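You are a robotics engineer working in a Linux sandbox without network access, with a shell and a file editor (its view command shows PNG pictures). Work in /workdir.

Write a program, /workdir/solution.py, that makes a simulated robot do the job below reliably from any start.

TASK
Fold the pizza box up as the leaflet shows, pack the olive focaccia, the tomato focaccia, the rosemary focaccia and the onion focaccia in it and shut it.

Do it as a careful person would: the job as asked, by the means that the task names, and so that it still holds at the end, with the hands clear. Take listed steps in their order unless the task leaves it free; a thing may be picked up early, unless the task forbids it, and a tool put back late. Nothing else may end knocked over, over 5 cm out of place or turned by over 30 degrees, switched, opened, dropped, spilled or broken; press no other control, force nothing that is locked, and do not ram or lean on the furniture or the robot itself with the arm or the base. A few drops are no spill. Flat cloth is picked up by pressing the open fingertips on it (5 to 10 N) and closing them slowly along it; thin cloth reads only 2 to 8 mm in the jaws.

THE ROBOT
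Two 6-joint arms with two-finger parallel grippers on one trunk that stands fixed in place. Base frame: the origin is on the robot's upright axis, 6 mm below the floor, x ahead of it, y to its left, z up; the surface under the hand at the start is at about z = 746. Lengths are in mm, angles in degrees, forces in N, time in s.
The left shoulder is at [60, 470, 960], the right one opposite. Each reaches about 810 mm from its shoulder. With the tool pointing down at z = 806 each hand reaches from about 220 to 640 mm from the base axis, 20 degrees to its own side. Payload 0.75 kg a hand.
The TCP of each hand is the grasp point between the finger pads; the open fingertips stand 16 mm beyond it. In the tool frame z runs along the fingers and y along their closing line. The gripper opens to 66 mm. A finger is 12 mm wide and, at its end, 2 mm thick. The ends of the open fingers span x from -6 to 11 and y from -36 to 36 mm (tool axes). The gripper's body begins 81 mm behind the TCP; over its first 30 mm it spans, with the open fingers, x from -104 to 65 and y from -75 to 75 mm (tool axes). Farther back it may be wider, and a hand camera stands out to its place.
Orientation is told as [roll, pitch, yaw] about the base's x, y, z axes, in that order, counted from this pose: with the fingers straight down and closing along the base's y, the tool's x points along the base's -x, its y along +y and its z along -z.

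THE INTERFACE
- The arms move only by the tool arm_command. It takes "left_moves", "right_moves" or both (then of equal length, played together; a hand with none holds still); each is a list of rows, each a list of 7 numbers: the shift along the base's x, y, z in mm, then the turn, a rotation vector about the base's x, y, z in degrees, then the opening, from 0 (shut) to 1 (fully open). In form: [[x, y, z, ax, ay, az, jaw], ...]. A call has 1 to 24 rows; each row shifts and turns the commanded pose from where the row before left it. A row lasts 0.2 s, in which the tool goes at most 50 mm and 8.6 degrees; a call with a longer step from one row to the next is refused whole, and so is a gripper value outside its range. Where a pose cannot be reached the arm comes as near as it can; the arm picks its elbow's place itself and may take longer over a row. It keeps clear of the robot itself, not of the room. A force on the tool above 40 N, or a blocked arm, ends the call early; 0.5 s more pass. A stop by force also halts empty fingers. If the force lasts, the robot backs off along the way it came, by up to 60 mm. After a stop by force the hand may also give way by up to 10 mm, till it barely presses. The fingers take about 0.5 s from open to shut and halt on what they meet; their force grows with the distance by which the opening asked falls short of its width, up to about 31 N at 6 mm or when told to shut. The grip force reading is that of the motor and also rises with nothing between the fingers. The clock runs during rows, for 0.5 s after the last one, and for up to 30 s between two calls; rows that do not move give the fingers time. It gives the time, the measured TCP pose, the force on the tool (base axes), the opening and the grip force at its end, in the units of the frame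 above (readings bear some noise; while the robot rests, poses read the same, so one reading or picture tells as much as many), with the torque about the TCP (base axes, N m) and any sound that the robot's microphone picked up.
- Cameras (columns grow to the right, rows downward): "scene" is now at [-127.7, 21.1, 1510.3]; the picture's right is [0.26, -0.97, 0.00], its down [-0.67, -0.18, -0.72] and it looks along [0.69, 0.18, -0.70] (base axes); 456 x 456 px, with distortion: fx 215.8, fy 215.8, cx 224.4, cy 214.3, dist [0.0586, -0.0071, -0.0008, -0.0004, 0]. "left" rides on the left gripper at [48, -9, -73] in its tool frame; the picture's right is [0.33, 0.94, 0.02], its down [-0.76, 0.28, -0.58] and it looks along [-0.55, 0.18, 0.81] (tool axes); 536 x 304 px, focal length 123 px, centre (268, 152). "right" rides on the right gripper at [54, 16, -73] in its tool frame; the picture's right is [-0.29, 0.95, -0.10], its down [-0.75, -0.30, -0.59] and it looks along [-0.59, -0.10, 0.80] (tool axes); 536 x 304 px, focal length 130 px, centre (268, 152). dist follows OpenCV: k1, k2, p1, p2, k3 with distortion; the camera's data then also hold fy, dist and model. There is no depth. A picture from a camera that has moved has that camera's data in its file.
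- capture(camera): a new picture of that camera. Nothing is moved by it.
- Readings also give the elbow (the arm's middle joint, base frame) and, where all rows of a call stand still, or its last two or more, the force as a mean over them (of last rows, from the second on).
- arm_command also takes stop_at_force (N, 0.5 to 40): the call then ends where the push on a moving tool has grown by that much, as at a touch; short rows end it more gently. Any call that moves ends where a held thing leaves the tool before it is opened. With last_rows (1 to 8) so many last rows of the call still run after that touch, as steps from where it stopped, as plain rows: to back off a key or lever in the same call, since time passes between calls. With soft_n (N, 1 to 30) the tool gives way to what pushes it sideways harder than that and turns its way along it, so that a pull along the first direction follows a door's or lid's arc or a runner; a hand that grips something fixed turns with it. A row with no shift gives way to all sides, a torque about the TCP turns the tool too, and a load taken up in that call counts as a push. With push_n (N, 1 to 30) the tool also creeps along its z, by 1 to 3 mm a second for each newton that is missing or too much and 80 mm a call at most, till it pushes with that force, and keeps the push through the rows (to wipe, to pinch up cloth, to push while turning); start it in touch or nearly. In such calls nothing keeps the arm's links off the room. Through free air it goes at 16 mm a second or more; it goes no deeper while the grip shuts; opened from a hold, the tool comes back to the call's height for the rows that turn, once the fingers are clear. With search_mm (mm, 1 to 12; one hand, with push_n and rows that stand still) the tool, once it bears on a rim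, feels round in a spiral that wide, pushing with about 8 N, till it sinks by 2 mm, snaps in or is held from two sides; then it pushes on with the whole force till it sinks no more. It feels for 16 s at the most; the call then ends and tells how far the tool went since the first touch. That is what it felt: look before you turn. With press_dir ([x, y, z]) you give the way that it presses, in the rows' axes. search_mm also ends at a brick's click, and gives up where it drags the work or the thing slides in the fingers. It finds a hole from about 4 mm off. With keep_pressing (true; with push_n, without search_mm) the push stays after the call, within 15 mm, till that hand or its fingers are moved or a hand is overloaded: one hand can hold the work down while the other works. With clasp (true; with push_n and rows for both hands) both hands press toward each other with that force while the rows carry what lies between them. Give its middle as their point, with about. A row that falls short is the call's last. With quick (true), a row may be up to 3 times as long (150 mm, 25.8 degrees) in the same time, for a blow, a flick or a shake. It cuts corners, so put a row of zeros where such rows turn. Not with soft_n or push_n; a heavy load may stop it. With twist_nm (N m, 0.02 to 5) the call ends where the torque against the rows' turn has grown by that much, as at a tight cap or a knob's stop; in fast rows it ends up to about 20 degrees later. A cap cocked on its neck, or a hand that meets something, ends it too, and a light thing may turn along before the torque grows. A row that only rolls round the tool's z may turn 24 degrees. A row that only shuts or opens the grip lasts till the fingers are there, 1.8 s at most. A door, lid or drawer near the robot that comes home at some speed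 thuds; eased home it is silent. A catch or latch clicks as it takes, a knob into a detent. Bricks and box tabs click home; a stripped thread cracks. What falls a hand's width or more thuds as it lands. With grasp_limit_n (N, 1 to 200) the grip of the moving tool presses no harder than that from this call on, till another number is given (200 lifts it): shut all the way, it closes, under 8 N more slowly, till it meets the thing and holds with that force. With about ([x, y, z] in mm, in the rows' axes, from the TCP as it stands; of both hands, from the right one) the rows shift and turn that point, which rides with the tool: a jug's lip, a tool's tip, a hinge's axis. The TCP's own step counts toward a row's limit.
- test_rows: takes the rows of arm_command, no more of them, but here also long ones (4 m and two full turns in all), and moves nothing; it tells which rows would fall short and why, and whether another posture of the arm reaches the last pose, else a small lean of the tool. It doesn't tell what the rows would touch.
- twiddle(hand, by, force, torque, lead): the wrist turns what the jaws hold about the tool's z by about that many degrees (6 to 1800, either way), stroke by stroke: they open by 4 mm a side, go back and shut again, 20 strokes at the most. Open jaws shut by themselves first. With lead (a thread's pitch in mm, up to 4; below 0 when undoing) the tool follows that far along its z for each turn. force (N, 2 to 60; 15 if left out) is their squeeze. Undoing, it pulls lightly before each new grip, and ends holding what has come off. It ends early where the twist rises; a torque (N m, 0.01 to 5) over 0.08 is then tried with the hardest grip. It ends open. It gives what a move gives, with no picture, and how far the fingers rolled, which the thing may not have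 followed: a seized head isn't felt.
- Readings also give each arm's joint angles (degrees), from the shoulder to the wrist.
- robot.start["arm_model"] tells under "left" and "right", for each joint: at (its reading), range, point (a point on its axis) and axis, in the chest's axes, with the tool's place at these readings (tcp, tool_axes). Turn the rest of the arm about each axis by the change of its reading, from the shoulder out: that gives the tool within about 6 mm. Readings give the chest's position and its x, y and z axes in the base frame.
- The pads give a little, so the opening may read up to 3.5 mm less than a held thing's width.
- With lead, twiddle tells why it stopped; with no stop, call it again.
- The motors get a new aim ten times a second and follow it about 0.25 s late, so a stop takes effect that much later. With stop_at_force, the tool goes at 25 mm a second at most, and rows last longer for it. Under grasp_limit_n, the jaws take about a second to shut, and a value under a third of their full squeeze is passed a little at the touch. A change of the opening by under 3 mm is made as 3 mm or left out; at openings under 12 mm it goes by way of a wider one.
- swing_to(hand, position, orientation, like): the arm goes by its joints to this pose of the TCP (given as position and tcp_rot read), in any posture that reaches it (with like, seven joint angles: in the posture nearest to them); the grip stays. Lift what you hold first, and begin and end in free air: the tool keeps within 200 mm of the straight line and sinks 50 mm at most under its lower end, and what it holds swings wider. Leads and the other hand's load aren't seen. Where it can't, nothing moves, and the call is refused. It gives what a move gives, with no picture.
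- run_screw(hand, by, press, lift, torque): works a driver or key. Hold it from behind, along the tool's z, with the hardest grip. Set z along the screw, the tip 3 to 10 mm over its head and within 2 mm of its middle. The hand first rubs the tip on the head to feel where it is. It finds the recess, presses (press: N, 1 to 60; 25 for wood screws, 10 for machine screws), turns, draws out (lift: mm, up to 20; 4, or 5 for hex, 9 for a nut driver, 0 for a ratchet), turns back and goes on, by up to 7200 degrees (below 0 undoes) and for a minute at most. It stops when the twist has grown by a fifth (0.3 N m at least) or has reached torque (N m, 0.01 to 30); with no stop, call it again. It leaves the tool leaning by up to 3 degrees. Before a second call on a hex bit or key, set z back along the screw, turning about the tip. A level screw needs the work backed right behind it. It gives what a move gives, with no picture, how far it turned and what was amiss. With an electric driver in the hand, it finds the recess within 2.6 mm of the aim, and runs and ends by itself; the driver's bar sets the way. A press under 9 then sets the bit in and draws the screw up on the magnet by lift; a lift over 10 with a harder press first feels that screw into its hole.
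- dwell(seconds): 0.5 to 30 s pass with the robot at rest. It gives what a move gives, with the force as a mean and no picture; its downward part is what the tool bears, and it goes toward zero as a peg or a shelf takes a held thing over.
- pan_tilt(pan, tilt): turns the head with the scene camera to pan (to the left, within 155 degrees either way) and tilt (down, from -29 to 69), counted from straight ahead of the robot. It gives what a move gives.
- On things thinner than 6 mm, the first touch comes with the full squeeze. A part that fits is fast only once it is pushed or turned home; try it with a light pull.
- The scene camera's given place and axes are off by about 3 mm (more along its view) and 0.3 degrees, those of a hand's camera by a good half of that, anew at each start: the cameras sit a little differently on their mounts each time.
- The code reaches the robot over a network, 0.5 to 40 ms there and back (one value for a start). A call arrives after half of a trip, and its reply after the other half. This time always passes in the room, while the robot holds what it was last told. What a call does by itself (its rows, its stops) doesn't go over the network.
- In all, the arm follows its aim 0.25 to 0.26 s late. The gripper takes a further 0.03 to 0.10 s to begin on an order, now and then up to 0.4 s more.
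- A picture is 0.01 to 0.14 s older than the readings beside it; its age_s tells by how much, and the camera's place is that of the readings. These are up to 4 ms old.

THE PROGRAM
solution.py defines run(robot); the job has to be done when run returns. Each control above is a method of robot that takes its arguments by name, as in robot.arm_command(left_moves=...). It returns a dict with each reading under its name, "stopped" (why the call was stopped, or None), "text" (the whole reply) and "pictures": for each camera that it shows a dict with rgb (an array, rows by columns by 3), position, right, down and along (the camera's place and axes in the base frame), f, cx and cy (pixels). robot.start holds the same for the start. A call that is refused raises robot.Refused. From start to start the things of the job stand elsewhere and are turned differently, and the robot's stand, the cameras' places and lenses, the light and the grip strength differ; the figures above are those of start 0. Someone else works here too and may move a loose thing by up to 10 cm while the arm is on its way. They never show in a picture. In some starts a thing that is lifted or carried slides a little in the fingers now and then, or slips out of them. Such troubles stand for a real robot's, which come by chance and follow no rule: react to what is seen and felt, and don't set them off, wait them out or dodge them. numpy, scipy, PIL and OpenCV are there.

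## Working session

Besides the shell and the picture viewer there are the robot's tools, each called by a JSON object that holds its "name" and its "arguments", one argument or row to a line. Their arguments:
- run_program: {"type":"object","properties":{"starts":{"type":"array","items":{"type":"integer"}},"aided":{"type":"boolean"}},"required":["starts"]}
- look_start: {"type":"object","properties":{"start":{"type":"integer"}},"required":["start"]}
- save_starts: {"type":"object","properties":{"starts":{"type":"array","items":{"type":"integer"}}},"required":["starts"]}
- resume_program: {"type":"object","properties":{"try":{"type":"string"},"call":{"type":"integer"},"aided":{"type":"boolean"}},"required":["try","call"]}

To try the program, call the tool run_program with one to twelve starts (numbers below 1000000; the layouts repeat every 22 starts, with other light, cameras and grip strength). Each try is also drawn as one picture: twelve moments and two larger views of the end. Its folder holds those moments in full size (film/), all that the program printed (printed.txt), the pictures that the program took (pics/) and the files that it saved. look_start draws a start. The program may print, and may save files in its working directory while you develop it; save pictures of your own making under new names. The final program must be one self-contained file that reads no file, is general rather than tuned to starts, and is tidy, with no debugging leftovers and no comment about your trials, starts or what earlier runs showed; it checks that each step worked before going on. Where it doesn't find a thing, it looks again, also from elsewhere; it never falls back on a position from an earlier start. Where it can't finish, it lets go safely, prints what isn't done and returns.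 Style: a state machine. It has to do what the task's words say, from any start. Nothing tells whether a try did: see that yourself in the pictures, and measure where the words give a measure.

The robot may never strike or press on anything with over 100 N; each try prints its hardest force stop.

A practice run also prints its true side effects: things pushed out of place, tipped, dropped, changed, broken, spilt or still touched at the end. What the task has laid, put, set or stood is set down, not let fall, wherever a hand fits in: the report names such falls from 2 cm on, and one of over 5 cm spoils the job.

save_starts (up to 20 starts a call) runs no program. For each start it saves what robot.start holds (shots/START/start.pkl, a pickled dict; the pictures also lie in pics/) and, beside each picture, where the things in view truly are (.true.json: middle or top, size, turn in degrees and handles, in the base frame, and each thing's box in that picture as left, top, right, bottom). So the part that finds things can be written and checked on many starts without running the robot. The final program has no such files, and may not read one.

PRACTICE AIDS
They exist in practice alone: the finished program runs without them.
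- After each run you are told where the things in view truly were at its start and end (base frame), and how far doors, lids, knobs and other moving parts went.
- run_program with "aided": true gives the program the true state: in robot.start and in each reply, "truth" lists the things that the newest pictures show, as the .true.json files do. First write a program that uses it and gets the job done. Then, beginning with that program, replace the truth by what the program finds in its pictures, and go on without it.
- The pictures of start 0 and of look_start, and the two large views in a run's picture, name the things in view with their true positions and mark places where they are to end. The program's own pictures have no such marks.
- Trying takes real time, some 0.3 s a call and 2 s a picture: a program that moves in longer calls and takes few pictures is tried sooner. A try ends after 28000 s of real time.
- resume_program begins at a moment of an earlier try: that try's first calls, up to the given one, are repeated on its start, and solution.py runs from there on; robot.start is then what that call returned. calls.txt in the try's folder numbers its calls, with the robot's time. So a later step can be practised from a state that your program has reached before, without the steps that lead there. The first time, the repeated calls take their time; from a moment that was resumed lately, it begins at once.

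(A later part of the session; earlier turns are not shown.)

{"name": "run_program", "arguments": {
  "starts": [127,128,129,130,131,132,133,134,135,136,137,138]
}}

```text
start 127: the program ran to its end; ended at 1273 s after 646 calls; force stops 0; side effects: none; picture: runs/105_start127/film.png
truly, at the start (base frame, mm): pizza box middle [295.0, 101.0, 733.0], turned -6.0 degrees; olive focaccia middle [474.0, -308.0, 753.0], turned -104.0 degrees; pizza box inside top [295.0, 102.0, 734.0], turned -6.0 degrees; tomato focaccia middle [395.0, -283.0, 753.0], turned 128.0 degrees; rosemary focaccia middle [436.0, -403.0, 753.0], turned 91.0 degrees; onion focaccia middle [363.0, -382.0, 753.0], turned -150.0 degrees; pizza box front wall middle [285.0, -5.0, 733.0], turned to -0.0 degrees (shut 90.0, open 0.0); pizza box wall top middle [282.0, -32.0, 733.0], turned to -0.0 degrees (shut 90.0, open 0.0); pizza box inner wall middle [279.0, -59.0, 733.0], turned to -0.0 degrees (shut 90.0, open 0.0); pizza box right front ear middle [409.0, -18.0, 733.0], turned to -0.0 degrees (shut 90.0, open 0.0); serving board middle [416.0, -340.0, 737.0], turned -12.0 degrees; pizza box right side middle [420.0, 89.0, 733.0], turned to 0.0 degrees (shut 90.0, open 0.0); pizza box left side middle [170.0, 113.0, 733.0], turned to 0.0 degrees (shut 90.0, open 0.0); pizza box back wall middle [305.0, 206.0, 733.0], turned to -0.0 degrees (shut 90.0, open 0.0); pizza box right back ear middle [430.0, 193.0, 733.0], turned to 0.0 degrees (shut 90.0, open 0.0); pizza box left back ear middle [180.0, 217.0, 733.0], turned to 0.0 degrees (shut 90.0, open 0.0)
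truly, at the end (base frame, mm): pizza box middle [393.0, 18.0, 733.0], turned -5.0 degrees; pizza box wall top middle [387.0, -60.0, 781.0], turned to 91.1 degrees (shut 90.0, open 0.0); pizza box front wall middle [386.0, -63.0, 757.0], turned to 89.4 degrees (shut 90.0, open 0.0); pizza box inner wall middle [387.0, -56.0, 757.0], turned to 88.1 degrees (shut 90.0, open 0.0); pizza box lid middle [394.0, 24.0, 778.0], turned to 92.8 degrees (shut 90.0, open 0.0); pizza box left lid wing middle [300.0, 29.0, 759.0], turned to 100.5 degrees (shut 90.0, open 0.0); pizza box left side middle [292.0, 27.0, 757.0], turned to 89.6 degrees (shut 90.0, open 0.0); pizza box left back ear middle [325.0, 103.0, 757.0], turned to 89.7 degrees (shut 90.0, open 0.0); pizza box back wall middle [400.0, 100.0, 757.0], turned to 89.6 degrees (shut 90.0, open 0.0); pizza box right side middle [495.0, 10.0, 757.0], turned to 89.5 degrees (shut 90.0, open 0.0); serving board middle [416.0, -340.0, 737.0], turned -12.0 degrees; leaflet middle [724.0, 181.0, 864.0], turned -101.0 degrees
truly, parts that move: pizza box front wall turns from 90 (shut) to 0 (open) degrees: -0 at the start, -0 to 91.4 on the way, 89.4 at the end; pizza box wall top turns from 90 (shut) to 0 (open) degrees: -0 at the start, -0 to 124.7 on the way, 91.1 at the end; pizza box inner wall turns from 90 (shut) to 0 (open) degrees: -0 at the start, -0 to 107.9 on the way, 88.1 at the end; pizza box right front ear turns from 90 (shut) to 0 (open) degrees: -0 at the start, -12.6 to 151.7 on the way, 89.6 at the end; pizza box right side turns from 90 (shut) to 0 (open) degrees: 0 at the start, 0 to 142.2 on the way, 89.5 at the end; pizza box left side turns from 90 (shut) to 0 (open) degrees: 0 at the start, 0 to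 147.8 on the way, 89.6 at the end; pizza box back wall turns from 90 (shut) to 0 (open) degrees: -0 at the start, -1.4 to 90.7 on the way, 89.6 at the end; pizza box right back ear turns from 90 (shut) to 0 (open) degrees: 0 at the start, -12.9 to 165.2 on the way, 89.6 at the end
The box is folded, holds the four focaccias and is shut.

start 128: the program ran to its end; ended at 1382 s after 706 calls; force stops 0; side effects: none; picture: runs/105_start128/film.png
truly, at the start (base frame, mm): pizza box middle [354.0, 173.0, 740.0], turned -6.0 degrees; olive focaccia middle [420.0, -233.0, 761.0], turned 148.0 degrees; pizza box inside top [354.0, 175.0, 741.0], turned -6.0 degrees; tomato focaccia middle [311.0, -181.0, 761.0], turned 60.0 degrees; rosemary focaccia middle [357.0, -282.0, 761.0], turned 36.0 degrees; onion focaccia middle [382.0, -139.0, 761.0], turned 86.0 degrees; pizza box front wall middle [342.0, 68.0, 740.0], turned to -0.0 degrees (shut 90.0, open 0.0); pizza box wall top middle [339.0, 41.0, 740.0], turned to -0.0 degrees (shut 90.0, open 0.0); pizza box inner wall middle [337.0, 14.0, 740.0], turned to -0.0 degrees (shut 90.0, open 0.0); serving board middle [370.0, -204.0, 744.0], turned 125.0 degrees; pizza box right front ear middle [467.0, 52.0, 740.0], turned to -0.0 degrees (shut 90.0, open 0.0); pizza box left front ear middle [218.0, 80.0, 740.0], turned to -0.0 degrees (shut 90.0, open 0.0); pizza box right side middle [479.0, 159.0, 740.0], turned to 0.0 degrees (shut 90.0, open 0.0); pizza box left side middle [229.0, 187.0, 740.0], turned to 0.0 degrees (shut 90.0, open 0.0); pizza box back wall middle [366.0, 278.0, 740.0], turned to -0.0 degrees (shut 90.0, open 0.0); pizza box right back ear middle [490.0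, 264.0, 740.0], turned to 0.0 degrees (shut 90.0, open 0.0)
truly, at the end (base frame, mm): pizza box middle [412.0, 24.0, 740.0], turned -17.0 degrees; pizza box wall top middle [389.0, -51.0, 788.0], turned to 90.9 degrees (shut 90.0, open 0.0); pizza box lid flap middle [391.0, -43.0, 768.0], turned to 87.1 degrees (shut 90.0, open 0.0); pizza box front wall middle [388.0, -54.0, 764.0], turned to 89.4 degrees (shut 90.0, open 0.0); pizza box inner wall middle [390.0, -47.0, 764.0], turned to 88.3 degrees (shut 90.0, open 0.0); pizza box lid middle [414.0, 31.0, 787.0], turned to 92.6 degrees (shut 90.0, open 0.0); pizza box left lid wing middle [324.0, 56.0, 769.0], turned to 99.7 degrees (shut 90.0, open 0.0); pizza box left side middle [315.0, 55.0, 764.0], turned to 89.6 degrees (shut 90.0, open 0.0); serving board middle [370.0, -204.0, 744.0], turned 125.0 degrees; pizza box back wall middle [437.0, 103.0, 764.0], turned to 87.5 degrees (shut 90.0, open 0.0); pizza box right side middle [509.0, -6.0, 764.0], turned to 89.6 degrees (shut 90.0, open 0.0); leaflet middle [692.0, 106.0, 871.0], turned -95.0 degrees
truly, parts that move: pizza box front wall turns from 90 (shut) to 0 (open) degrees: -0 at the start, -0 to 91.2 on the way, 89.4 at the end; pizza box wall top turns from 90 (shut) to 0 (open) degrees: -0 at the start, -0 to 121.8 on the way, 90.9 at the end; pizza box inner wall turns from 90 (shut) to 0 (open) degrees: -0 at the start, -0 to 108.3 on the way, 88.3 at the end; pizza box right front ear turns from 90 (shut) to 0 (open) degrees: -0 at the start, -19.1 to 154.7 on the way, 89.6 at the end; pizza box left front ear turns from 90 (shut) to 0 (open) degrees: -0 at the start, -27.3 to 154 on the way, 89.6 at the end; pizza box right side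 turns from 90 (shut) to 0 (open) degrees: 0 at the start, 0 to 144.9 on the way, 89.6 at the end; pizza box left side turns from 90 (shut) to 0 (open) degrees: 0 at the start, 0 to 147.9 on the way, 89.6 at the end; pizza box back wall turns from 90 (shut) to 0 (open) degrees: -0 at the start, -1.4 to 90.7 on the way, 87.5 at the end
Starting over with folding in the far wing because the far wing did not fold flat.
The box is folded, holds the four focaccias and is shut.

start 129: the program ran to its end; ended at 1387 s after 699 calls; force stops 0; side effects: none; picture: runs/105_start129/film.png
truly, at the start (base frame, mm): pizza box middle [335.0, 177.0, 749.0], turned -4.0 degrees; olive focaccia middle [460.0, -281.0, 771.0], turned 31.0 degrees; pizza box inside top [335.0, 179.0, 751.0], turned -4.0 degrees; tomato focaccia middle [435.0, -188.0, 771.0], turned 46.0 degrees; rosemary focaccia middle [351.0, -283.0, 771.0], turned -12.0 degrees; onion focaccia middle [352.0, -193.0, 771.0], turned 7.0 degrees; pizza box front wall middle [327.0, 72.0, 749.0], turned to -0.0 degrees (shut 90.0, open 0.0); pizza box wall top middle [325.0, 45.0, 749.0], turned to -0.0 degrees (shut 90.0, open 0.0); pizza box inner wall middle [323.0, 18.0, 749.0], turned to -0.0 degrees (shut 90.0, open 0.0); pizza box right front ear middle [452.0, 61.0, 749.0], turned to -0.0 degrees (shut 90.0, open 0.0); pizza box left front ear middle [202.0, 80.0, 749.0], turned to -0.0 degrees (shut 90.0, open 0.0); serving board middle [400.0, -246.0, 754.0], turned -172.0 degrees; pizza box right side middle [460.0, 168.0, 749.0], turned to 0.0 degrees (shut 90.0, open 0.0); pizza box left side middle [209.0, 187.0, 749.0], turned to 0.0 degrees (shut 90.0, open 0.0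); pizza box back wall middle [343.0, 283.0, 749.0], turned to -0.0 degrees (shut 90.0, open 0.0); pizza box right back ear middle [468.0, 273.0, 749.0], turned to 0.0 degrees (shut 90.0, open 0.0)
truly, at the end (base frame, mm): pizza box wall top middle [376.0, -73.0, 797.0], turned to 91.5 degrees (shut 90.0, open 0.0); pizza box front wall middle [376.0, -76.0, 773.0], turned to 89.4 degrees (shut 90.0, open 0.0); pizza box inner wall middle [376.0, -69.0, 773.0], turned to 87.6 degrees (shut 90.0, open 0.0); pizza box lid flap middle [376.0, -65.0, 775.0], turned to 86.1 degrees (shut 90.0, open 0.0); pizza box lid middle [373.0, 13.0, 796.0], turned to 93.5 degrees (shut 90.0, open 0.0); pizza box left lid wing middle [279.0, 6.0, 777.0], turned to 99.6 degrees (shut 90.0, open 0.0); pizza box left side middle [272.0, 1.0, 773.0], turned to 90.8 degrees (shut 90.0, open 0.0); pizza box back wall middle [370.0, 88.0, 773.0], turned to 87.5 degrees (shut 90.0, open 0.0); serving board middle [399.0, -245.0, 754.0], turned -172.0 degrees; pizza box right side middle [475.0, 10.0, 773.0], turned to 89.5 degrees (shut 90.0, open 0.0); leaflet middle [672.0, 105.0, 880.0], turned -76.0 degrees
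truly, parts that move: pizza box front wall turns from 90 (shut) to 0 (open) degrees: -0 at the start, -0 to 91.1 on the way, 89.4 at the end; pizza box wall top turns from 90 (shut) to 0 (open) degrees: -0 at the start, -0 to 123 on the way, 91.5 at the end; pizza box inner wall turns from 90 (shut) to 0 (open) degrees: -0 at the start, -0 to 107.4 on the way, 87.6 at the end; pizza box right front ear turns from 90 (shut) to 0 (open) degrees: -0 at the start, -9.1 to 147.8 on the way, 89.6 at the end; pizza box left front ear turns from 90 (shut) to 0 (open) degrees: -0 at the start, -26.4 to 156 on the way, 89.6 at the end; pizza box right side turns from 90 (shut) to 0 (open) degrees: 0 at the start, 0 to 140.5 on the way, 89.5 at the end; pizza box left side turns from 90 (shut) to 0 (open) degrees: 0 at the start, 0 to 147.6 on the way, 90.8 at the end; pizza box back wall turns from 90 (shut) to 0 (open) degrees: -0 at the start, -1.5 to 90.8 on the way, 87.5 at the end
Starting over with folding in the far wing because the far wing did not fold flat.
The box is folded, holds the four focaccias and is shut.

start 130: the program ran to its end; ended at 1527 s after 786 calls; force stops 0; side effects: none; picture: runs/105_start130/film.png
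truly, at the start (base frame, mm): pizza box middle [388.0, 48.0, 737.0], turned -1.0 degrees; olive focaccia middle [295.0, -323.0, 758.0], turned -96.0 degrees; pizza box inside top [388.0, 49.0, 738.0], turned -1.0 degrees; tomato focaccia middle [346.0, -236.0, 758.0], turned -102.0 degrees; rosemary focaccia middle [368.0, -342.0, 758.0], turned 90.0 degrees; onion focaccia middle [452.0, -270.0, 758.0], turned -172.0 degrees; pizza box left side middle [262.0, 50.0, 737.0], turned to 0.0 degrees (shut 90.0, open 0.0); pizza box left front ear middle [260.0, -57.0, 737.0], turned to -0.0 degrees (shut 90.0, open 0.0); pizza box front wall middle [386.0, -58.0, 737.0], turned to -0.0 degrees (shut 90.0, open 0.0); pizza box wall top middle [385.0, -85.0, 737.0], turned to -0.0 degrees (shut 90.0, open 0.0); pizza box left back ear middle [264.0, 155.0, 737.0], turned to 0.0 degrees (shut 90.0, open 0.0); pizza box inner wall middle [385.0, -112.0, 737.0], turned to -0.0 degrees (shut 90.0, open 0.0); pizza box back wall middle [390.0, 153.0, 737.0], turned to -0.0 degrees (shut 90.0, open 0.0); serving board middle [365.0, -292.0, 742.0], turned -119.0 degrees; pizza box right side middle [513.0, 45.0, 737.0], turned to 0.0 degrees (shut 90.0, open 0.0); pizza box right front ear middle [511.0, -62.0, 737.0], turned to -0.0 degrees (shut 90.0, open 0.0)
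truly, at the end (base frame, mm): pizza box middle [395.0, -5.0, 737.0], turned -5.0 degrees; pizza box wall top middle [388.0, -84.0, 785.0], turned to 88.5 degrees (shut 90.0, open 0.0); pizza box front wall middle [388.0, -87.0, 761.0], turned to 89.4 degrees (shut 90.0, open 0.0); pizza box lid flap middle [389.0, -75.0, 764.0], turned to 86.8 degrees (shut 90.0, open 0.0); pizza box inner wall middle [388.0, -80.0, 761.0], turned to 90.7 degrees (shut 90.0, open 0.0); pizza box left lid wing middle [302.0, 7.0, 766.0], turned to 99.7 degrees (shut 90.0, open 0.0); pizza box lid middle [396.0, 2.0, 784.0], turned to 92.9 degrees (shut 90.0, open 0.0); pizza box left side middle [294.0, 4.0, 761.0], turned to 89.5 degrees (shut 90.0, open 0.0); pizza box back wall middle [403.0, 77.0, 761.0], turned to 87.4 degrees (shut 90.0, open 0.0); serving board middle [365.0, -292.0, 742.0], turned -119.0 degrees; pizza box right side middle [496.0, -15.0, 761.0], turned to 89.5 degrees (shut 90.0, open 0.0)
truly, parts that move: pizza box left side turns from 90 (shut) to 0 (open) degrees: 0 at the start, 0 to 147.1 on the way, 89.5 at the end; pizza box left front ear turns from 90 (shut) to 0 (open) degrees: -0 at the start, -24.9 to 155.1 on the way, 89.6 at the end; pizza box front wall turns from 90 (shut) to 0 (open) degrees: -0 at the start, -0 to 90.6 on the way, 89.4 at the end; pizza box wall top turns from 90 (shut) to 0 (open) degrees: -0 at the start, -0 to 118.8 on the way, 88.5 at the end; pizza box left back ear turns from 90 (shut) to 0 (open) degrees: 0 at the start, -25.3 to 163.7 on the way, 89.4 at the end; pizza box inner wall turns from 90 (shut) to 0 (open) degrees: -0 at the start, -0 to 110 on the way, 90.7 at the end; pizza box back wall turns from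 90 (shut) to 0 (open) degrees: -0 at the start, -1.5 to 90.7 on the way, 87.4 at the end; pizza box right side turns from 90 (shut) to 0 (open) degrees: 0 at the start, 0 to 141.7 on the way, 89.5 at the end
Starting over with raising the near side because the finger slipped off the near side.
Starting over with raising the near side because the finger slipped off the near side.
Starting over with folding in the far wing because the far wing did not fold flat.
Starting over with packing the focaccias because the focaccia is not between the fingers.
The box is folded, holds the four focaccias and is shut.

start 131: the program ran to its end; ended at 1287 s after 656 calls; force stops 0; side effects: none; picture: runs/105_start131/film.png
truly, at the start (base frame, mm): pizza box middle [362.0, 92.0, 750.0], turned 25.0 degrees; olive focaccia middle [476.0, -354.0, 770.0], turned 71.0 degrees; pizza box inside top [361.0, 94.0, 751.0], turned 25.0 degrees; tomato focaccia middle [543.0, -282.0, 770.0], turned -81.0 degrees; rosemary focaccia middle [481.0, -219.0, 770.0], turned -15.0 degrees; onion focaccia middle [401.0, -275.0, 770.0], turned 47.0 degrees; pizza box front wall middle [407.0, -3.0, 750.0], turned to -0.0 degrees (shut 90.0, open 0.0); pizza box left side middle [248.0, 39.0, 750.0], turned to 0.0 degrees (shut 90.0, open 0.0); pizza box wall top middle [419.0, -28.0, 750.0], turned to -0.0 degrees (shut 90.0, open 0.0); pizza box left front ear middle [294.0, -58.0, 750.0], turned to -0.0 degrees (shut 90.0, open 0.0); pizza box inner wall middle [430.0, -52.0, 750.0], turned to 0.0 degrees (shut 90.0, open 0.0); serving board middle [480.0, -288.0, 754.0], turned 48.0 degrees; pizza box back wall middle [317.0, 188.0, 750.0], turned to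 -0.0 degrees (shut 90.0, open 0.0); pizza box right side middle [476.0, 146.0, 750.0], turned to 0.0 degrees (shut 90.0, open 0.0); pizza box left back ear middle [204.0, 134.0, 750.0], turned to 0.0 degrees (shut 90.0, open 0.0); pizza box right front ear middle [521.0, 49.0, 750.0], turned to -0.0 degrees (shut 90.0, open 0.0)
truly, at the end (base frame, mm): pizza box middle [392.0, 19.0, 750.0], turned -2.0 degrees; pizza box wall top middle [389.0, -59.0, 798.0], turned to 88.1 degrees (shut 90.0, open 0.0); pizza box lid flap middle [389.0, -51.0, 777.0], turned to 86.8 degrees (shut 90.0, open 0.0); pizza box front wall middle [389.0, -63.0, 774.0], turned to 89.4 degrees (shut 90.0, open 0.0); pizza box inner wall middle [389.0, -55.0, 774.0], turned to 91.1 degrees (shut 90.0, open 0.0); pizza box left lid wing middle [298.0, 27.0, 779.0], turned to 99.9 degrees (shut 90.0, open 0.0); pizza box lid middle [392.0, 26.0, 797.0], turned to 92.8 degrees (shut 90.0, open 0.0); pizza box left side middle [290.0, 23.0, 774.0], turned to 89.5 degrees (shut 90.0, open 0.0); pizza box left back ear middle [320.0, 100.0, 774.0], turned to 89.4 degrees (shut 90.0, open 0.0); pizza box back wall middle [395.0, 102.0, 774.0], turned to 87.4 degrees (shut 90.0, open 0.0); pizza box right side middle [494.0, 15.0, 774.0], turned to 89.5 degrees (shut 90.0, open 0.0); serving board middle [480.0, -288.0, 754.0], turned 48.0 degrees; leaflet middle [712.0, 22.0, 881.0], turned -90.0 degrees
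truly, parts that move: pizza box front wall turns from 90 (shut) to 0 (open) degrees: -0 at the start, -0 to 90.6 on the way, 89.4 at the end; pizza box left side turns from 90 (shut) to 0 (open) degrees: 0 at the start, 0 to 147.4 on the way, 89.5 at the end; pizza box wall top turns from 90 (shut) to 0 (open) degrees: -0 at the start, -0 to 118.4 on the way, 88.1 at the end; pizza box left front ear turns from 90 (shut) to 0 (open) degrees: -0 at the start, -25.8 to 147.8 on the way, 89.6 at the end; pizza box inner wall turns from 90 (shut) to 0 (open) degrees: 0 at the start, 0 to 108.7 on the way, 91.1 at the end; pizza box back wall turns from 90 (shut) to 0 (open) degrees: -0 at the start, -1.4 to 90.7 on the way, 87.4 at the end; pizza box right side turns from 90 (shut) to 0 (open) degrees: 0 at the start, 0 to 142.1 on the way, 89.5 at the end; pizza box left back ear turns from 90 (shut) to 0 (open) degrees: 0 at the start, -26.2 to 165.9 on the way, 89.4 at the end
Starting over with packing the focaccias because a focaccia is no longer where it was.
The box is folded, holds the four focaccias and is shut.

start 132: the program ran to its end; ended at 1545 s after 754 calls; force stops 0; side effects: none; picture: runs/105_start132/film.png
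truly, at the start (base frame, mm): pizza box middle [386.0, 265.0, 748.0], turned -14.0 degrees; olive focaccia middle [342.0, -114.0, 770.0], turned -11.0 degrees; pizza box inside top [387.0, 267.0, 749.0], turned -14.0 degrees; tomato focaccia middle [394.0, -64.0, 770.0], turned 48.0 degrees; rosemary focaccia middle [465.0, -85.0, 770.0], turned -84.0 degrees; onion focaccia middle [404.0, -181.0, 770.0], turned -129.0 degrees; pizza box front wall middle [361.0, 162.0, 748.0], turned to -0.0 degrees (shut 90.0, open 0.0); pizza box wall top middle [355.0, 136.0, 748.0], turned to -0.0 degrees (shut 90.0, open 0.0); pizza box inner wall middle [348.0, 110.0, 748.0], turned to -0.0 degrees (shut 90.0, open 0.0); pizza box right front ear middle [483.0, 131.0, 748.0], turned to -0.0 degrees (shut 90.0, open 0.0); pizza box left front ear middle [239.0, 191.0, 748.0], turned to -0.0 degrees (shut 90.0, open 0.0); pizza box right side middle [508.0, 235.0, 748.0], turned to 0.0 degrees (shut 90.0, open 0.0); pizza box left side middle [264.0, 295.0, 748.0], turned to 0.0 degrees (shut 90.0, open 0.0); pizza box back wall middle [412.0, 368.0, 748.0], turned to -0.0 degrees (shut 90.0, open 0.0); pizza box right back ear middle [533.0, 337.0, 748.0], turned to 0.0 degrees (shut 90.0, open 0.0); pizza box left back ear middle [290.0, 397.0, 748.0], turned to 0.0 degrees (shut 90.0, open 0.0)
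truly, at the end (base frame, mm): pizza box middle [389.0, 198.0, 748.0], turned -6.0 degrees; pizza box wall top middle [381.0, 119.0, 796.0], turned to 88.6 degrees (shut 90.0, open 0.0); pizza box lid flap middle [382.0, 128.0, 778.0], turned to 87.6 degrees (shut 90.0, open 0.0); pizza box front wall middle [381.0, 116.0, 772.0], turned to 89.4 degrees (shut 90.0, open 0.0); pizza box inner wall middle [381.0, 123.0, 773.0], turned to 90.6 degrees (shut 90.0, open 0.0); pizza box left lid wing middle [296.0, 211.0, 779.0], turned to 99.7 degrees (shut 90.0, open 0.0); pizza box lid middle [390.0, 205.0, 797.0], turned to 91.9 degrees (shut 90.0, open 0.0); pizza box left side middle [288.0, 208.0, 772.0], turned to 89.6 degrees (shut 90.0, open 0.0); pizza box left back ear middle [324.0, 283.0, 772.0], turned to 90.4 degrees (shut 90.0, open 0.0); pizza box back wall middle [398.0, 280.0, 772.0], turned to 87.4 degrees (shut 90.0, open 0.0); pizza box right side middle [490.0, 187.0, 772.0], turned to 89.6 degrees (shut 90.0, open 0.0); serving board middle [391.0, -99.0, 753.0], turned 148.0 degrees
truly, parts that move: pizza box front wall turns from 90 (shut) to 0 (open) degrees: -0 at the start, -0 to 91.2 on the way, 89.4 at the end; pizza box wall top turns from 90 (shut) to 0 (open) degrees: -0 at the start, -0 to 116.4 on the way, 88.6 at the end; pizza box inner wall turns from 90 (shut) to 0 (open) degrees: -0 at the start, -0 to 109.2 on the way, 90.6 at the end; pizza box right front ear turns from 90 (shut) to 0 (open) degrees: -0 at the start, -6.7 to 149.5 on the way, 89.6 at the end; pizza box left front ear turns from 90 (shut) to 0 (open) degrees: -0 at the start, -29.7 to 145 on the way, 89.6 at the end; pizza box right side turns from 90 (shut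) to 0 (open) degrees: 0 at the start, 0 to 139 on the way, 89.6 at the end; pizza box left side turns from 90 (shut) to 0 (open) degrees: 0 at the start, 0 to 148.9 on the way, 89.6 at the end; pizza box back wall turns from 90 (shut) to 0 (open) degrees: -0 at the start, -1.5 to 90.8 on the way, 87.4 at the end
The box is folded, holds the four focaccias and is shut.

start 133: the program ran to its end; ended at 1508 s after 741 calls; force stops 0; side effects: none; picture: runs/105_start133/film.png
truly, at the start (base frame, mm): pizza box middle [329.0, 178.0, 740.0], turned -3.0 degrees; olive focaccia middle [541.0, -69.0, 762.0], turned 117.0 degrees; pizza box inside top [329.0, 180.0, 742.0], turned -3.0 degrees; tomato focaccia middle [457.0, -201.0, 762.0], turned 95.0 degrees; rosemary focaccia middle [576.0, -173.0, 762.0], turned 74.0 degrees; onion focaccia middle [447.0, -108.0, 762.0], turned -21.0 degrees; pizza box right side middle [454.0, 171.0, 740.0], turned to 0.0 degrees (shut 90.0, open 0.0); pizza box back wall middle [334.0, 284.0, 740.0], turned to -0.0 degrees (shut 90.0, open 0.0); pizza box right back ear middle [460.0, 276.0, 740.0], turned to 0.0 degrees (shut 90.0, open 0.0); pizza box front wall middle [323.0, 73.0, 740.0], turned to -0.0 degrees (shut 90.0, open 0.0); pizza box right front ear middle [448.0, 64.0, 740.0], turned to -0.0 degrees (shut 90.0, open 0.0); pizza box wall top middle [321.0, 45.0, 740.0], turned to -0.0 degrees (shut 90.0, open 0.0); pizza box left side middle [203.0, 185.0, 740.0], turned to 0.0 degrees (shut 90.0, open 0.0); pizza box inner wall middle [320.0, 19.0, 740.0], turned to -0.0 degrees (shut 90.0, open 0.0); pizza box left back ear middle [209.0, 290.0, 740.0], turned to 0.0 degrees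 (shut 90.0, open 0.0); pizza box lid middle [340.0, 384.0, 740.0], turned to 0.0 degrees (shut 90.0, open 0.0)
truly, at the end (base frame, mm): pizza box middle [381.0, 73.0, 740.0], turned -3.0 degrees; pizza box wall top middle [377.0, -5.0, 788.0], turned to 91.9 degrees (shut 90.0, open 0.0); pizza box front wall middle [377.0, -9.0, 764.0], turned to 89.4 degrees (shut 90.0, open 0.0); pizza box inner wall middle [378.0, -2.0, 764.0], turned to 87.3 degrees (shut 90.0, open 0.0); pizza box lid flap middle [378.0, 3.0, 765.0], turned to 85.9 degrees (shut 90.0, open 0.0); pizza box lid middle [382.0, 80.0, 786.0], turned to 93.8 degrees (shut 90.0, open 0.0); pizza box left lid wing middle [288.0, 82.0, 768.0], turned to 100.8 degrees (shut 90.0, open 0.0); pizza box left side middle [280.0, 78.0, 764.0], turned to 89.6 degrees (shut 90.0, open 0.0); pizza box left back ear middle [311.0, 155.0, 764.0], turned to 89.4 degrees (shut 90.0, open 0.0); pizza box back wall middle [386.0, 156.0, 764.0], turned to 87.5 degrees (shut 90.0, open 0.0); pizza box right side middle [483.0, 68.0, 764.0], turned to 89.6 degrees (shut 90.0, open 0.0); serving board middle [505.0, -144.0, 745.0], turned -65.0 degrees; leaflet middle [656.0, 289.0, 871.0], turned -85.0 degrees
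truly, parts that move: pizza box right side turns from 90 (shut) to 0 (open) degrees: 0 at the start, 0 to 142.4 on the way, 89.6 at the end; pizza box back wall turns from 90 (shut) to 0 (open) degrees: -0 at the start, -1.4 to 90.7 on the way, 87.5 at the end; pizza box right back ear turns from 90 (shut) to 0 (open) degrees: 0 at the start, -13.5 to 163.6 on the way, 89.6 at the end; pizza box front wall turns from 90 (shut) to 0 (open) degrees: -0 at the start, -0.1 to 90.8 on the way, 89.4 at the end; pizza box right front ear turns from 90 (shut) to 0 (open) degrees: -0 at the start, -13.3 to 150.6 on the way, 89.6 at the end; pizza box wall top turns from 90 (shut) to 0 (open) degrees: -0 at the start, -0 to 119.1 on the way, 91.9 at the end; pizza box left side turns from 90 (shut) to 0 (open) degrees: 0 at the start, 0 to 147.8 on the way, 89.6 at the end; pizza box inner wall turns from 90 (shut) to 0 (open) degrees: -0 at the start, -0 to 109.4 on the way, 87.3 at the end
The box is folded, holds the four focaccias and is shut.

start 134: the program ran to its end; ended at 1767 s after 899 calls; force stops 0; side effects: none; picture: runs/105_start134/film.png
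truly, at the start (base frame, mm): pizza box middle [349.0, 39.0, 732.0], turned -9.0 degrees; olive focaccia middle [582.0, -261.0, 754.0], turned 118.0 degrees; pizza box inside top [349.0, 41.0, 734.0], turned -9.0 degrees; tomato focaccia middle [548.0, -138.0, 754.0], turned -117.0 degrees; rosemary focaccia middle [505.0, -203.0, 754.0], turned -36.0 degrees; onion focaccia middle [615.0, -192.0, 754.0], turned 158.0 degrees; pizza box back wall middle [365.0, 144.0, 732.0], turned to -0.0 degrees (shut 90.0, open 0.0); pizza box left side middle [225.0, 58.0, 732.0], turned to 0.0 degrees (shut 90.0, open 0.0); pizza box left back ear middle [241.0, 162.0, 732.0], turned to 0.0 degrees (shut 90.0, open 0.0); pizza box front wall middle [333.0, -66.0, 732.0], turned to -0.0 degrees (shut 90.0, open 0.0); pizza box right side middle [473.0, 20.0, 732.0], turned to 0.0 degrees (shut 90.0, open 0.0); pizza box right back ear middle [489.0, 124.0, 732.0], turned to 0.0 degrees (shut 90.0, open 0.0); pizza box inner wall middle [325.0, -119.0, 732.0], turned to -0.0 degrees (shut 90.0, open 0.0); pizza box wall top middle [329.0, -93.0, 732.0], turned to -0.0 degrees (shut 90.0, open 0.0); pizza box lid middle [380.0, 243.0, 732.0], turned to 0.0 degrees (shut 90.0, open 0.0); pizza box left front ear middle [209.0, -48.0, 732.0], turned to -0.0 degrees (shut 90.0, open 0.0)
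truly, at the end (base frame, mm): pizza box inside top [390.0, 12.0, 734.0], turned -2.0 degrees; pizza box wall top middle [388.0, -68.0, 781.0], turned to 90.0 degrees (shut 90.0, open 0.0); pizza box front wall middle [388.0, -71.0, 757.0], turned to 89.4 degrees (shut 90.0, open 0.0); pizza box inner wall middle [388.0, -64.0, 757.0], turned to 89.2 degrees (shut 90.0, open 0.0); pizza box left lid wing middle [297.0, 17.0, 759.0], turned to 99.8 degrees (shut 90.0, open 0.0); pizza box lid middle [391.0, 16.0, 777.0], turned to 92.8 degrees (shut 90.0, open 0.0); pizza box left side middle [289.0, 14.0, 757.0], turned to 89.5 degrees (shut 90.0, open 0.0); pizza box left back ear middle [318.0, 91.0, 757.0], turned to 89.6 degrees (shut 90.0, open 0.0); pizza box back wall middle [393.0, 92.0, 757.0], turned to 89.7 degrees (shut 90.0, open 0.0); pizza box right side middle [492.0, 8.0, 757.0], turned to 89.5 degrees (shut 90.0, open 0.0); serving board middle [566.0, -195.0, 737.0], turned -32.0 degrees; leaflet middle [718.0, 218.0, 864.0], turned -85.0 degrees
truly, parts that move: pizza box back wall turns from 90 (shut) to 0 (open) degrees: -0 at the start, -1.4 to 90.7 on the way, 89.7 at the end; pizza box left side turns from 90 (shut) to 0 (open) degrees: 0 at the start, 0 to 148.4 on the way, 89.5 at the end; pizza box left back ear turns from 90 (shut) to 0 (open) degrees: 0 at the start, -28 to 165.5 on the way, 89.6 at the end; pizza box front wall turns from 90 (shut) to 0 (open) degrees: -0 at the start, -0.1 to 90.6 on the way, 89.4 at the end; pizza box right side turns from 90 (shut) to 0 (open) degrees: 0 at the start, 0 to 144 on the way, 89.5 at the end; pizza box right back ear turns from 90 (shut) to 0 (open) degrees: 0 at the start, -17.3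 to 163.4 on the way, 89.6 at the end; pizza box inner wall turns from 90 (shut) to 0 (open) degrees: -0 at the start, -0 to 109.6 on the way, 89.2 at the end; pizza box wall top turns from 90 (shut) to 0 (open) degrees: -0 at the start, -0 to 121.3 on the way, 90 at the end
Starting over with raising the near side because the finger slipped off the near side.
Starting over with raising the near side because the finger slipped off the near side.
Starting over with folding in the far wing because the far wing did not fold flat.
Starting over with packing the focaccias because the focaccia is not between the fingers.
The box is folded, holds the four focaccias and is shut.

start 135: the program ran to its end; ended at 1744 s after 872 calls; force stops 0; side effects: tomato focaccia was let fall 3 cm into its place; picture: runs/105_start135/film.png
truly, at the start (base frame, mm): pizza box middle [389.0, 184.0, 736.0], turned 8.0 degrees; olive focaccia middle [522.0, -178.0, 756.0], turned 122.0 degrees; pizza box inside top [388.0, 185.0, 738.0], turned 8.0 degrees; tomato focaccia middle [595.0, -137.0, 756.0], turned 152.0 degrees; rosemary focaccia middle [455.0, -140.0, 756.0], turned -134.0 degrees; onion focaccia middle [523.0, -84.0, 756.0], turned 88.0 degrees; pizza box front wall middle [404.0, 79.0, 736.0], turned to -0.0 degrees (shut 90.0, open 0.0); pizza box left front ear middle [280.0, 59.0, 736.0], turned to -0.0 degrees (shut 90.0, open 0.0); pizza box left side middle [264.0, 165.0, 736.0], turned to 0.0 degrees (shut 90.0, open 0.0); pizza box wall top middle [408.0, 52.0, 736.0], turned to -0.0 degrees (shut 90.0, open 0.0); pizza box inner wall middle [412.0, 25.0, 736.0], turned to -0.0 degrees (shut 90.0, open 0.0); pizza box back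 wall middle [374.0, 288.0, 736.0], turned to -0.0 degrees (shut 90.0, open 0.0); pizza box left back ear middle [249.0, 270.0, 736.0], turned to 0.0 degrees (shut 90.0, open 0.0); pizza box right front ear middle [528.0, 95.0, 736.0], turned to -0.0 degrees (shut 90.0, open 0.0); pizza box right side middle [513.0, 202.0, 736.0], turned to 0.0 degrees (shut 90.0, open 0.0); serving board middle [517.0, -133.0, 741.0], turned -134.0 degrees
truly, at the end (base frame, mm): pizza box middle [332.0, 38.0, 736.0], turned -10.0 degrees; olive focaccia middle [375.0, 76.0, 748.0], turned -100.0 degrees; pizza box inside top [332.0, 40.0, 738.0], turned -10.0 degrees; tomato focaccia middle [603.0, -126.0, 775.0], turned 22.0 degrees; rosemary focaccia middle [302.0, 89.0, 748.0], turned -101.0 degrees; onion focaccia middle [363.0, 8.0, 748.0], turned 79.0 degrees; pizza box left lid wing middle [270.0, 233.0, 818.0], turned to 100.9 degrees (shut 90.0, open 0.0); pizza box lid flap middle [374.0, 284.0, 860.0], turned to 69.3 degrees (shut 90.0, open 0.0); pizza box lid middle [364.0, 223.0, 801.0], turned to -0.4 degrees (shut 90.0, open 0.0); serving board middle [517.0, -133.0, 741.0], turned -134.0 degrees; pizza box left back ear middle [271.0, 129.0, 761.0], turned to 88.4 degrees (shut 90.0, open 0.0); pizza box right lid wing middle [456.0, 201.0, 818.0], turned to 97.4 degrees (shut 90.0, open 0.0); pizza box back wall middle [349.0, 139.0, 749.0], turned to 31.5 degrees (shut 90.0, open 0.0); pizza box left side middle [231.0, 55.0, 760.0], turned to 89.1 degrees (shut 90.0, open 0.0); pizza box right back ear middle [419.0, 101.0, 761.0], turned to 91.9 degrees (shut 90.0, open 0.0); pizza box wall top middle [318.0, -39.0, 784.0], turned to 88.2 degrees (shut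 90.0, open 0.0)
truly, parts that move: pizza box front wall turns from 90 (shut) to 0 (open) degrees: -0 at the start, -0.1 to 90.5 on the way, 89.4 at the end; pizza box left front ear turns from 90 (shut) to 0 (open) degrees: -0 at the start, -28.3 to 147.7 on the way, 89.6 at the end; pizza box left side turns from 90 (shut) to 0 (open) degrees: 0 at the start, 0 to 148.5 on the way, 89.1 at the end; pizza box wall top turns from 90 (shut) to 0 (open) degrees: -0 at the start, -0 to 117 on the way, 88.2 at the end; pizza box inner wall turns from 90 (shut) to 0 (open) degrees: -0 at the start, -0 to 109.3 on the way, 91 at the end; pizza box back wall turns from 90 (shut) to 0 (open) degrees: -0 at the start, -1.4 to 90.7 on the way, 31.5 at the end; pizza box left back ear turns from 90 (shut) to 0 (open) degrees: 0 at the start, -28.6 to 166.7 on the way, 88.4 at the end; pizza box right front ear turns from 90 (shut) to 0 (open) degrees: -0 at the start, -12.5 to 145.6 on the way, 89.6 at the end
Starting over with packing the focaccias because the focaccia is not between the fingers.
Starting over with packing the focaccias because a focaccia was not found.
Starting over with packing the focaccias because a focaccia was not found.
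Starting over with packing the focaccias because a focaccia was not found.
Starting over with packing the focaccias because a focaccia was not found.
Starting over with packing the focaccias because a focaccia was not found.
Stopped because a focaccia was not found. Not done: packing the focaccias, shutting the lid.

start 136: the program ran to its end; ended at 1345 s after 661 calls; force stops 0; side effects: none; picture: runs/105_start136/film.png
truly, at the start (base frame, mm): pizza box middle [447.0, 168.0, 746.0], turned -11.0 degrees; olive focaccia middle [276.0, -319.0, 766.0], turned 147.0 degrees; pizza box inside top [448.0, 169.0, 747.0], turned -11.0 degrees; tomato focaccia middle [362.0, -325.0, 766.0], turned 167.0 degrees; rosemary focaccia middle [384.0, -241.0, 766.0], turned 145.0 degrees; onion focaccia middle [286.0, -219.0, 766.0], turned 100.0 degrees; pizza box left front ear middle [303.0, 87.0, 746.0], turned to -0.0 degrees (shut 90.0, open 0.0); pizza box wall top middle [421.0, 37.0, 746.0], turned to -0.0 degrees (shut 90.0, open 0.0); pizza box inner wall middle [416.0, 11.0, 746.0], turned to -0.0 degrees (shut 90.0, open 0.0); pizza box front wall middle [426.0, 64.0, 746.0], turned to -0.0 degrees (shut 90.0, open 0.0); serving board middle [335.0, -274.0, 750.0], turned -4.0 degrees; pizza box left side middle [324.0, 193.0, 746.0], turned to 0.0 degrees (shut 90.0, open 0.0); pizza box right front ear middle [549.0, 37.0, 746.0], turned to -0.0 degrees (shut 90.0, open 0.0); pizza box right side middle [571.0, 143.0, 746.0], turned to 0.0 degrees (shut 90.0, open 0.0); pizza box left back ear middle [345.0, 296.0, 746.0], turned to 0.0 degrees (shut 90.0, open 0.0); pizza box back wall middle [468.0, 271.0, 746.0], turned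 to -0.0 degrees (shut 90.0, open 0.0)
truly, at the end (base frame, mm): pizza box wall top middle [382.0, 2.0, 794.0], turned to 90.0 degrees (shut 90.0, open 0.0); pizza box front wall middle [382.0, -2.0, 770.0], turned to 89.4 degrees (shut 90.0, open 0.0); pizza box lid flap middle [382.0, 10.0, 773.0], turned to 86.6 degrees (shut 90.0, open 0.0); pizza box inner wall middle [382.0, 6.0, 770.0], turned to 89.2 degrees (shut 90.0, open 0.0); pizza box left lid wing middle [290.0, 86.0, 775.0], turned to 99.9 degrees (shut 90.0, open 0.0); pizza box lid middle [384.0, 87.0, 793.0], turned to 93.1 degrees (shut 90.0, open 0.0); pizza box left side middle [283.0, 82.0, 770.0], turned to 91.6 degrees (shut 90.0, open 0.0); pizza box back wall middle [385.0, 163.0, 770.0], turned to 87.4 degrees (shut 90.0, open 0.0); pizza box right side middle [485.0, 78.0, 770.0], turned to 89.6 degrees (shut 90.0, open 0.0); serving board middle [335.0, -274.0, 750.0], turned -4.0 degrees
truly, parts that move: pizza box left front ear turns from 90 (shut) to 0 (open) degrees: -0 at the start, -21.7 to 152.4 on the way, 89.6 at the end; pizza box wall top turns from 90 (shut) to 0 (open) degrees: -0 at the start, -0 to 122.6 on the way, 90 at the end; pizza box inner wall turns from 90 (shut) to 0 (open) degrees: -0 at the start, -0 to 107.4 on the way, 89.2 at the end; pizza box front wall turns from 90 (shut) to 0 (open) degrees: -0 at the start, -0 to 90.7 on the way, 89.4 at the end; pizza box left side turns from 90 (shut) to 0 (open) degrees: 0 at the start, 0 to 145.9 on the way, 91.6 at the end; pizza box right front ear turns from 90 (shut) to 0 (open) degrees: -0 at the start, -7.9 to 148.8 on the way, 89.6 at the end; pizza box right side turns from 90 (shut) to 0 (open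) degrees: 0 at the start, 0 to 139.9 on the way, 89.6 at the end; pizza box left back ear turns from 90 (shut) to 0 (open) degrees: 0 at the start, -22 to 162.7 on the way, 89.6 at the end
The box is folded, holds the four focaccias and is shut.

start 137: the program ran to its end; ended at 1512 s after 772 calls; force stops 0; side effects: none; picture: runs/105_start137/film.png
truly, at the start (base frame, mm): pizza box middle [437.0, 228.0, 746.0], turned 15.0 degrees; olive focaccia middle [385.0, -192.0, 766.0], turned -72.0 degrees; pizza box inside top [437.0, 229.0, 747.0], turned 15.0 degrees; tomato focaccia middle [499.0, -148.0, 766.0], turned 164.0 degrees; rosemary focaccia middle [416.0, -117.0, 766.0], turned 152.0 degrees; onion focaccia middle [472.0, -242.0, 766.0], turned 10.0 degrees; pizza box left front ear middle [344.0, 91.0, 746.0], turned to -0.0 degrees (shut 90.0, open 0.0); pizza box left side middle [316.0, 195.0, 746.0], turned to 0.0 degrees (shut 90.0, open 0.0); pizza box left back ear middle [288.0, 296.0, 746.0], turned to 0.0 degrees (shut 90.0, open 0.0); serving board middle [444.0, -172.0, 750.0], turned -125.0 degrees; pizza box front wall middle [465.0, 126.0, 746.0], turned to -0.0 degrees (shut 90.0, open 0.0); pizza box wall top middle [472.0, 99.0, 746.0], turned to -0.0 degrees (shut 90.0, open 0.0); pizza box inner wall middle [479.0, 73.0, 746.0], turned to -0.0 degrees (shut 90.0, open 0.0); pizza box back wall middle [409.0, 330.0, 746.0], turned to -0.0 degrees (shut 90.0, open 0.0); pizza box left lid wing middle [271.0, 399.0, 746.0], turned to 0.0 degrees (shut 90.0, open 0.0)
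truly, at the end (base frame, mm): pizza box middle [381.0, 129.0, 746.0], turned -4.0 degrees; pizza box wall top middle [376.0, 51.0, 794.0], turned to 90.1 degrees (shut 90.0, open 0.0); pizza box lid flap middle [376.0, 59.0, 776.0], turned to 87.7 degrees (shut 90.0, open 0.0); pizza box front wall middle [375.0, 48.0, 770.0], turned to 89.4 degrees (shut 90.0, open 0.0); pizza box inner wall middle [376.0, 55.0, 770.0], turned to 89.1 degrees (shut 90.0, open 0.0); pizza box lid middle [381.0, 136.0, 794.0], turned to 91.8 degrees (shut 90.0, open 0.0); pizza box left lid wing middle [287.0, 139.0, 776.0], turned to 100.5 degrees (shut 90.0, open 0.0); pizza box left side middle [279.0, 136.0, 770.0], turned to 89.6 degrees (shut 90.0, open 0.0); pizza box back wall middle [386.0, 212.0, 770.0], turned to 87.5 degrees (shut 90.0, open 0.0); pizza box right side middle [482.0, 123.0, 770.0], turned to 89.6 degrees (shut 90.0, open 0.0); serving board middle [444.0, -172.0, 750.0], turned -125.0 degrees
truly, parts that move: pizza box left front ear turns from 90 (shut) to 0 (open) degrees: -0 at the start, -26 to 150.5 on the way, 89.6 at the end; pizza box left side turns from 90 (shut) to 0 (open) degrees: 0 at the start, 0 to 147.4 on the way, 89.6 at the end; pizza box left back ear turns from 90 (shut) to 0 (open) degrees: 0 at the start, -26.3 to 167.6 on the way, 91.1 at the end; pizza box front wall turns from 90 (shut) to 0 (open) degrees: -0 at the start, -0.1 to 90.6 on the way, 89.4 at the end; pizza box wall top turns from 90 (shut) to 0 (open) degrees: -0 at the start, -0 to 115 on the way, 90.1 at the end; pizza box inner wall turns from 90 (shut) to 0 (open) degrees: -0 at the start, -0 to 108.3 on the way, 89.1 at the end; pizza box back wall turns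 from 90 (shut) to 0 (open) degrees: -0 at the start, -1.4 to 90.7 on the way, 87.5 at the end; pizza box left lid wing turns from 90 (shut) to 0 (open) degrees: 0 at the start, -0.2 to 172 on the way, 100.5 at the end
Starting over with folding in the far wing because the far wing did not fold flat.
The box is folded, holds the four focaccias and is shut.

start 138: the program ran to its end; ended at 1460 s after 744 calls; force stops 0; side effects: none; picture: runs/105_start138/film.png
truly, at the start (base frame, mm): pizza box middle [307.0, 136.0, 734.0], turned -42.0 degrees; olive focaccia middle [427.0, -198.0, 754.0], turned -163.0 degrees; pizza box inside top [308.0, 137.0, 735.0], turned -42.0 degrees; tomato focaccia middle [546.0, -176.0, 754.0], turned 7.0 degrees; rosemary focaccia middle [501.0, -260.0, 754.0], turned 165.0 degrees; onion focaccia middle [509.0, -106.0, 754.0], turned -126.0 degrees; pizza box back wall middle [378.0, 215.0, 734.0], turned to -0.0 degrees (shut 90.0, open 0.0); pizza box right back ear middle [471.0, 130.0, 734.0], turned to 0.0 degrees (shut 90.0, open 0.0); pizza box right side middle [400.0, 52.0, 734.0], turned to 0.0 degrees (shut 90.0, open 0.0); pizza box lid middle [445.0, 289.0, 734.0], turned to 0.0 degrees (shut 90.0, open 0.0); pizza box right lid wing middle [533.0, 214.0, 734.0], turned to 0.0 degrees (shut 90.0, open 0.0); serving board middle [498.0, -182.0, 738.0], turned -39.0 degrees; pizza box left back ear middle [284.0, 298.0, 734.0], turned to 0.0 degrees (shut 90.0, open 0.0); pizza box front wall middle [236.0, 57.0, 734.0], turned to -0.0 degrees (shut 90.0, open 0.0); pizza box left side middle [214.0, 220.0, 734.0], turned to 0.0 degrees (shut 90.0, open 0.0); pizza box right front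 ear middle [328.0, -28.0, 734.0], turned to -0.0 degrees (shut 90.0, open 0.0)
truly, at the end (base frame, mm): pizza box middle [357.0, 26.0, 734.0], turned 8.0 degrees; pizza box wall top middle [368.0, -51.0, 782.0], turned to 94.1 degrees (shut 90.0, open 0.0); pizza box front wall middle [369.0, -55.0, 758.0], turned to 89.4 degrees (shut 90.0, open 0.0); pizza box inner wall middle [368.0, -48.0, 758.0], turned to 85.1 degrees (shut 90.0, open 0.0); pizza box lid flap middle [367.0, -43.0, 758.0], turned to 85.7 degrees (shut 90.0, open 0.0); pizza box left lid wing middle [264.0, 18.0, 762.0], turned to 100.3 degrees (shut 90.0, open 0.0); pizza box lid middle [356.0, 33.0, 780.0], turned to 93.9 degrees (shut 90.0, open 0.0); pizza box left side middle [257.0, 12.0, 758.0], turned to 90.2 degrees (shut 90.0, open 0.0); pizza box back wall middle [346.0, 108.0, 758.0], turned to 87.5 degrees (shut 90.0, open 0.0); pizza box right side middle [457.0, 41.0, 758.0], turned to 91.6 degrees (shut 90.0, open 0.0); serving board middle [498.0, -182.0, 738.0], turned -39.0 degrees
truly, parts that move: pizza box back wall turns from 90 (shut) to 0 (open) degrees: -0 at the start, -1.6 to 90.7 on the way, 87.5 at the end; pizza box right back ear turns from 90 (shut) to 0 (open) degrees: 0 at the start, -15.5 to 159.8 on the way, 89.5 at the end; pizza box right side turns from 90 (shut) to 0 (open) degrees: 0 at the start, 0 to 143.4 on the way, 91.6 at the end; pizza box lid turns from 90 (shut) to 0 (open) degrees: 0 at the start, -2.1 to 93.9 on the way, 93.9 at the end; pizza box right lid wing turns from 90 (shut) to 0 (open) degrees: 0 at the start, 0 to 172 on the way, 97.6 at the end; pizza box left back ear turns from 90 (shut) to 0 (open) degrees: 0 at the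 start, -28.9 to 172 on the way, 89.4 at the end; pizza box front wall turns from 90 (shut) to 0 (open) degrees: -0 at the start, -0 to 90.5 on the way, 89.4 at the end; pizza box left side turns from 90 (shut) to 0 (open) degrees: 0 at the start, 0 to 148.6 on the way, 90.2 at the end
Starting over with packing the focaccias because the focaccia is not between the fingers.
The box is folded, holds the four focaccias and is shut.
```

```bash
cd /workdir && cmp solution.py final_105.py && echo same && ls runs/105_start135 && cat runs/105_start135/printed.txt && ls runs/105_start135/pics | tail -60 && wc -l src/*
```

```text
same
calls.txt
film
film.png
pics
printed.txt
solution.py
Starting over with packing the focaccias because the focaccia is not between the fingers.
Starting over with packing the focaccias because a focaccia was not found.
Starting over with packing the focaccias because a focaccia was not found.
Starting over with packing the focaccias because a focaccia was not found.
Starting over with packing the focaccias because a focaccia was not found.
Starting over with packing the focaccias because a focaccia was not found.
Stopped because a focaccia was not found. Not done: packing the focaccias, shutting the lid.
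866_right.json
866_right.png
868_right.json
868_right.png
870_right.json
870_right.png
872_right.json
872_right.png
874_left.json
874_left.png
875_right.json
875_right.png
876_scene.json
876_scene.png
879_left.json
879_left.png
880_right.json
880_right.png
881_scene.json
881_scene.png
883_right.json
883_right.png
885_right.json
885_right.png
887_right.json
887_right.png
889_right.json
889_right.png
891_right.json
891_right.png
893_right.json
893_right.png
895_right.json
895_right.png
897_left.json
897_left.png
898_right.json
898_right.png
899_scene.json
899_scene.png
902_left.json
902_left.png
903_right.json
903_right.png
904_scene.json
904_scene.png
906_right.json
906_right.png
908_right.json
908_right.png
910_right.json
910_right.png
912_right.json
912_right.png
914_right.json
914_right.png
916_right.json
916_right.png
918_right.json
918_right.png
   105 src/a_head.py
   108 src/b_kin.py
   219 src/c_arms.py
   123 src/d_box.py
   233 src/e_sight.py
   124 src/f_room.py
   166 src/g_strokes.py
   124 src/h_plan.py
   197 src/i_worker.py
   517 src/j_skills.py
    82 src/m_job.py
   108 src/x_dev.py
  2106 total
```

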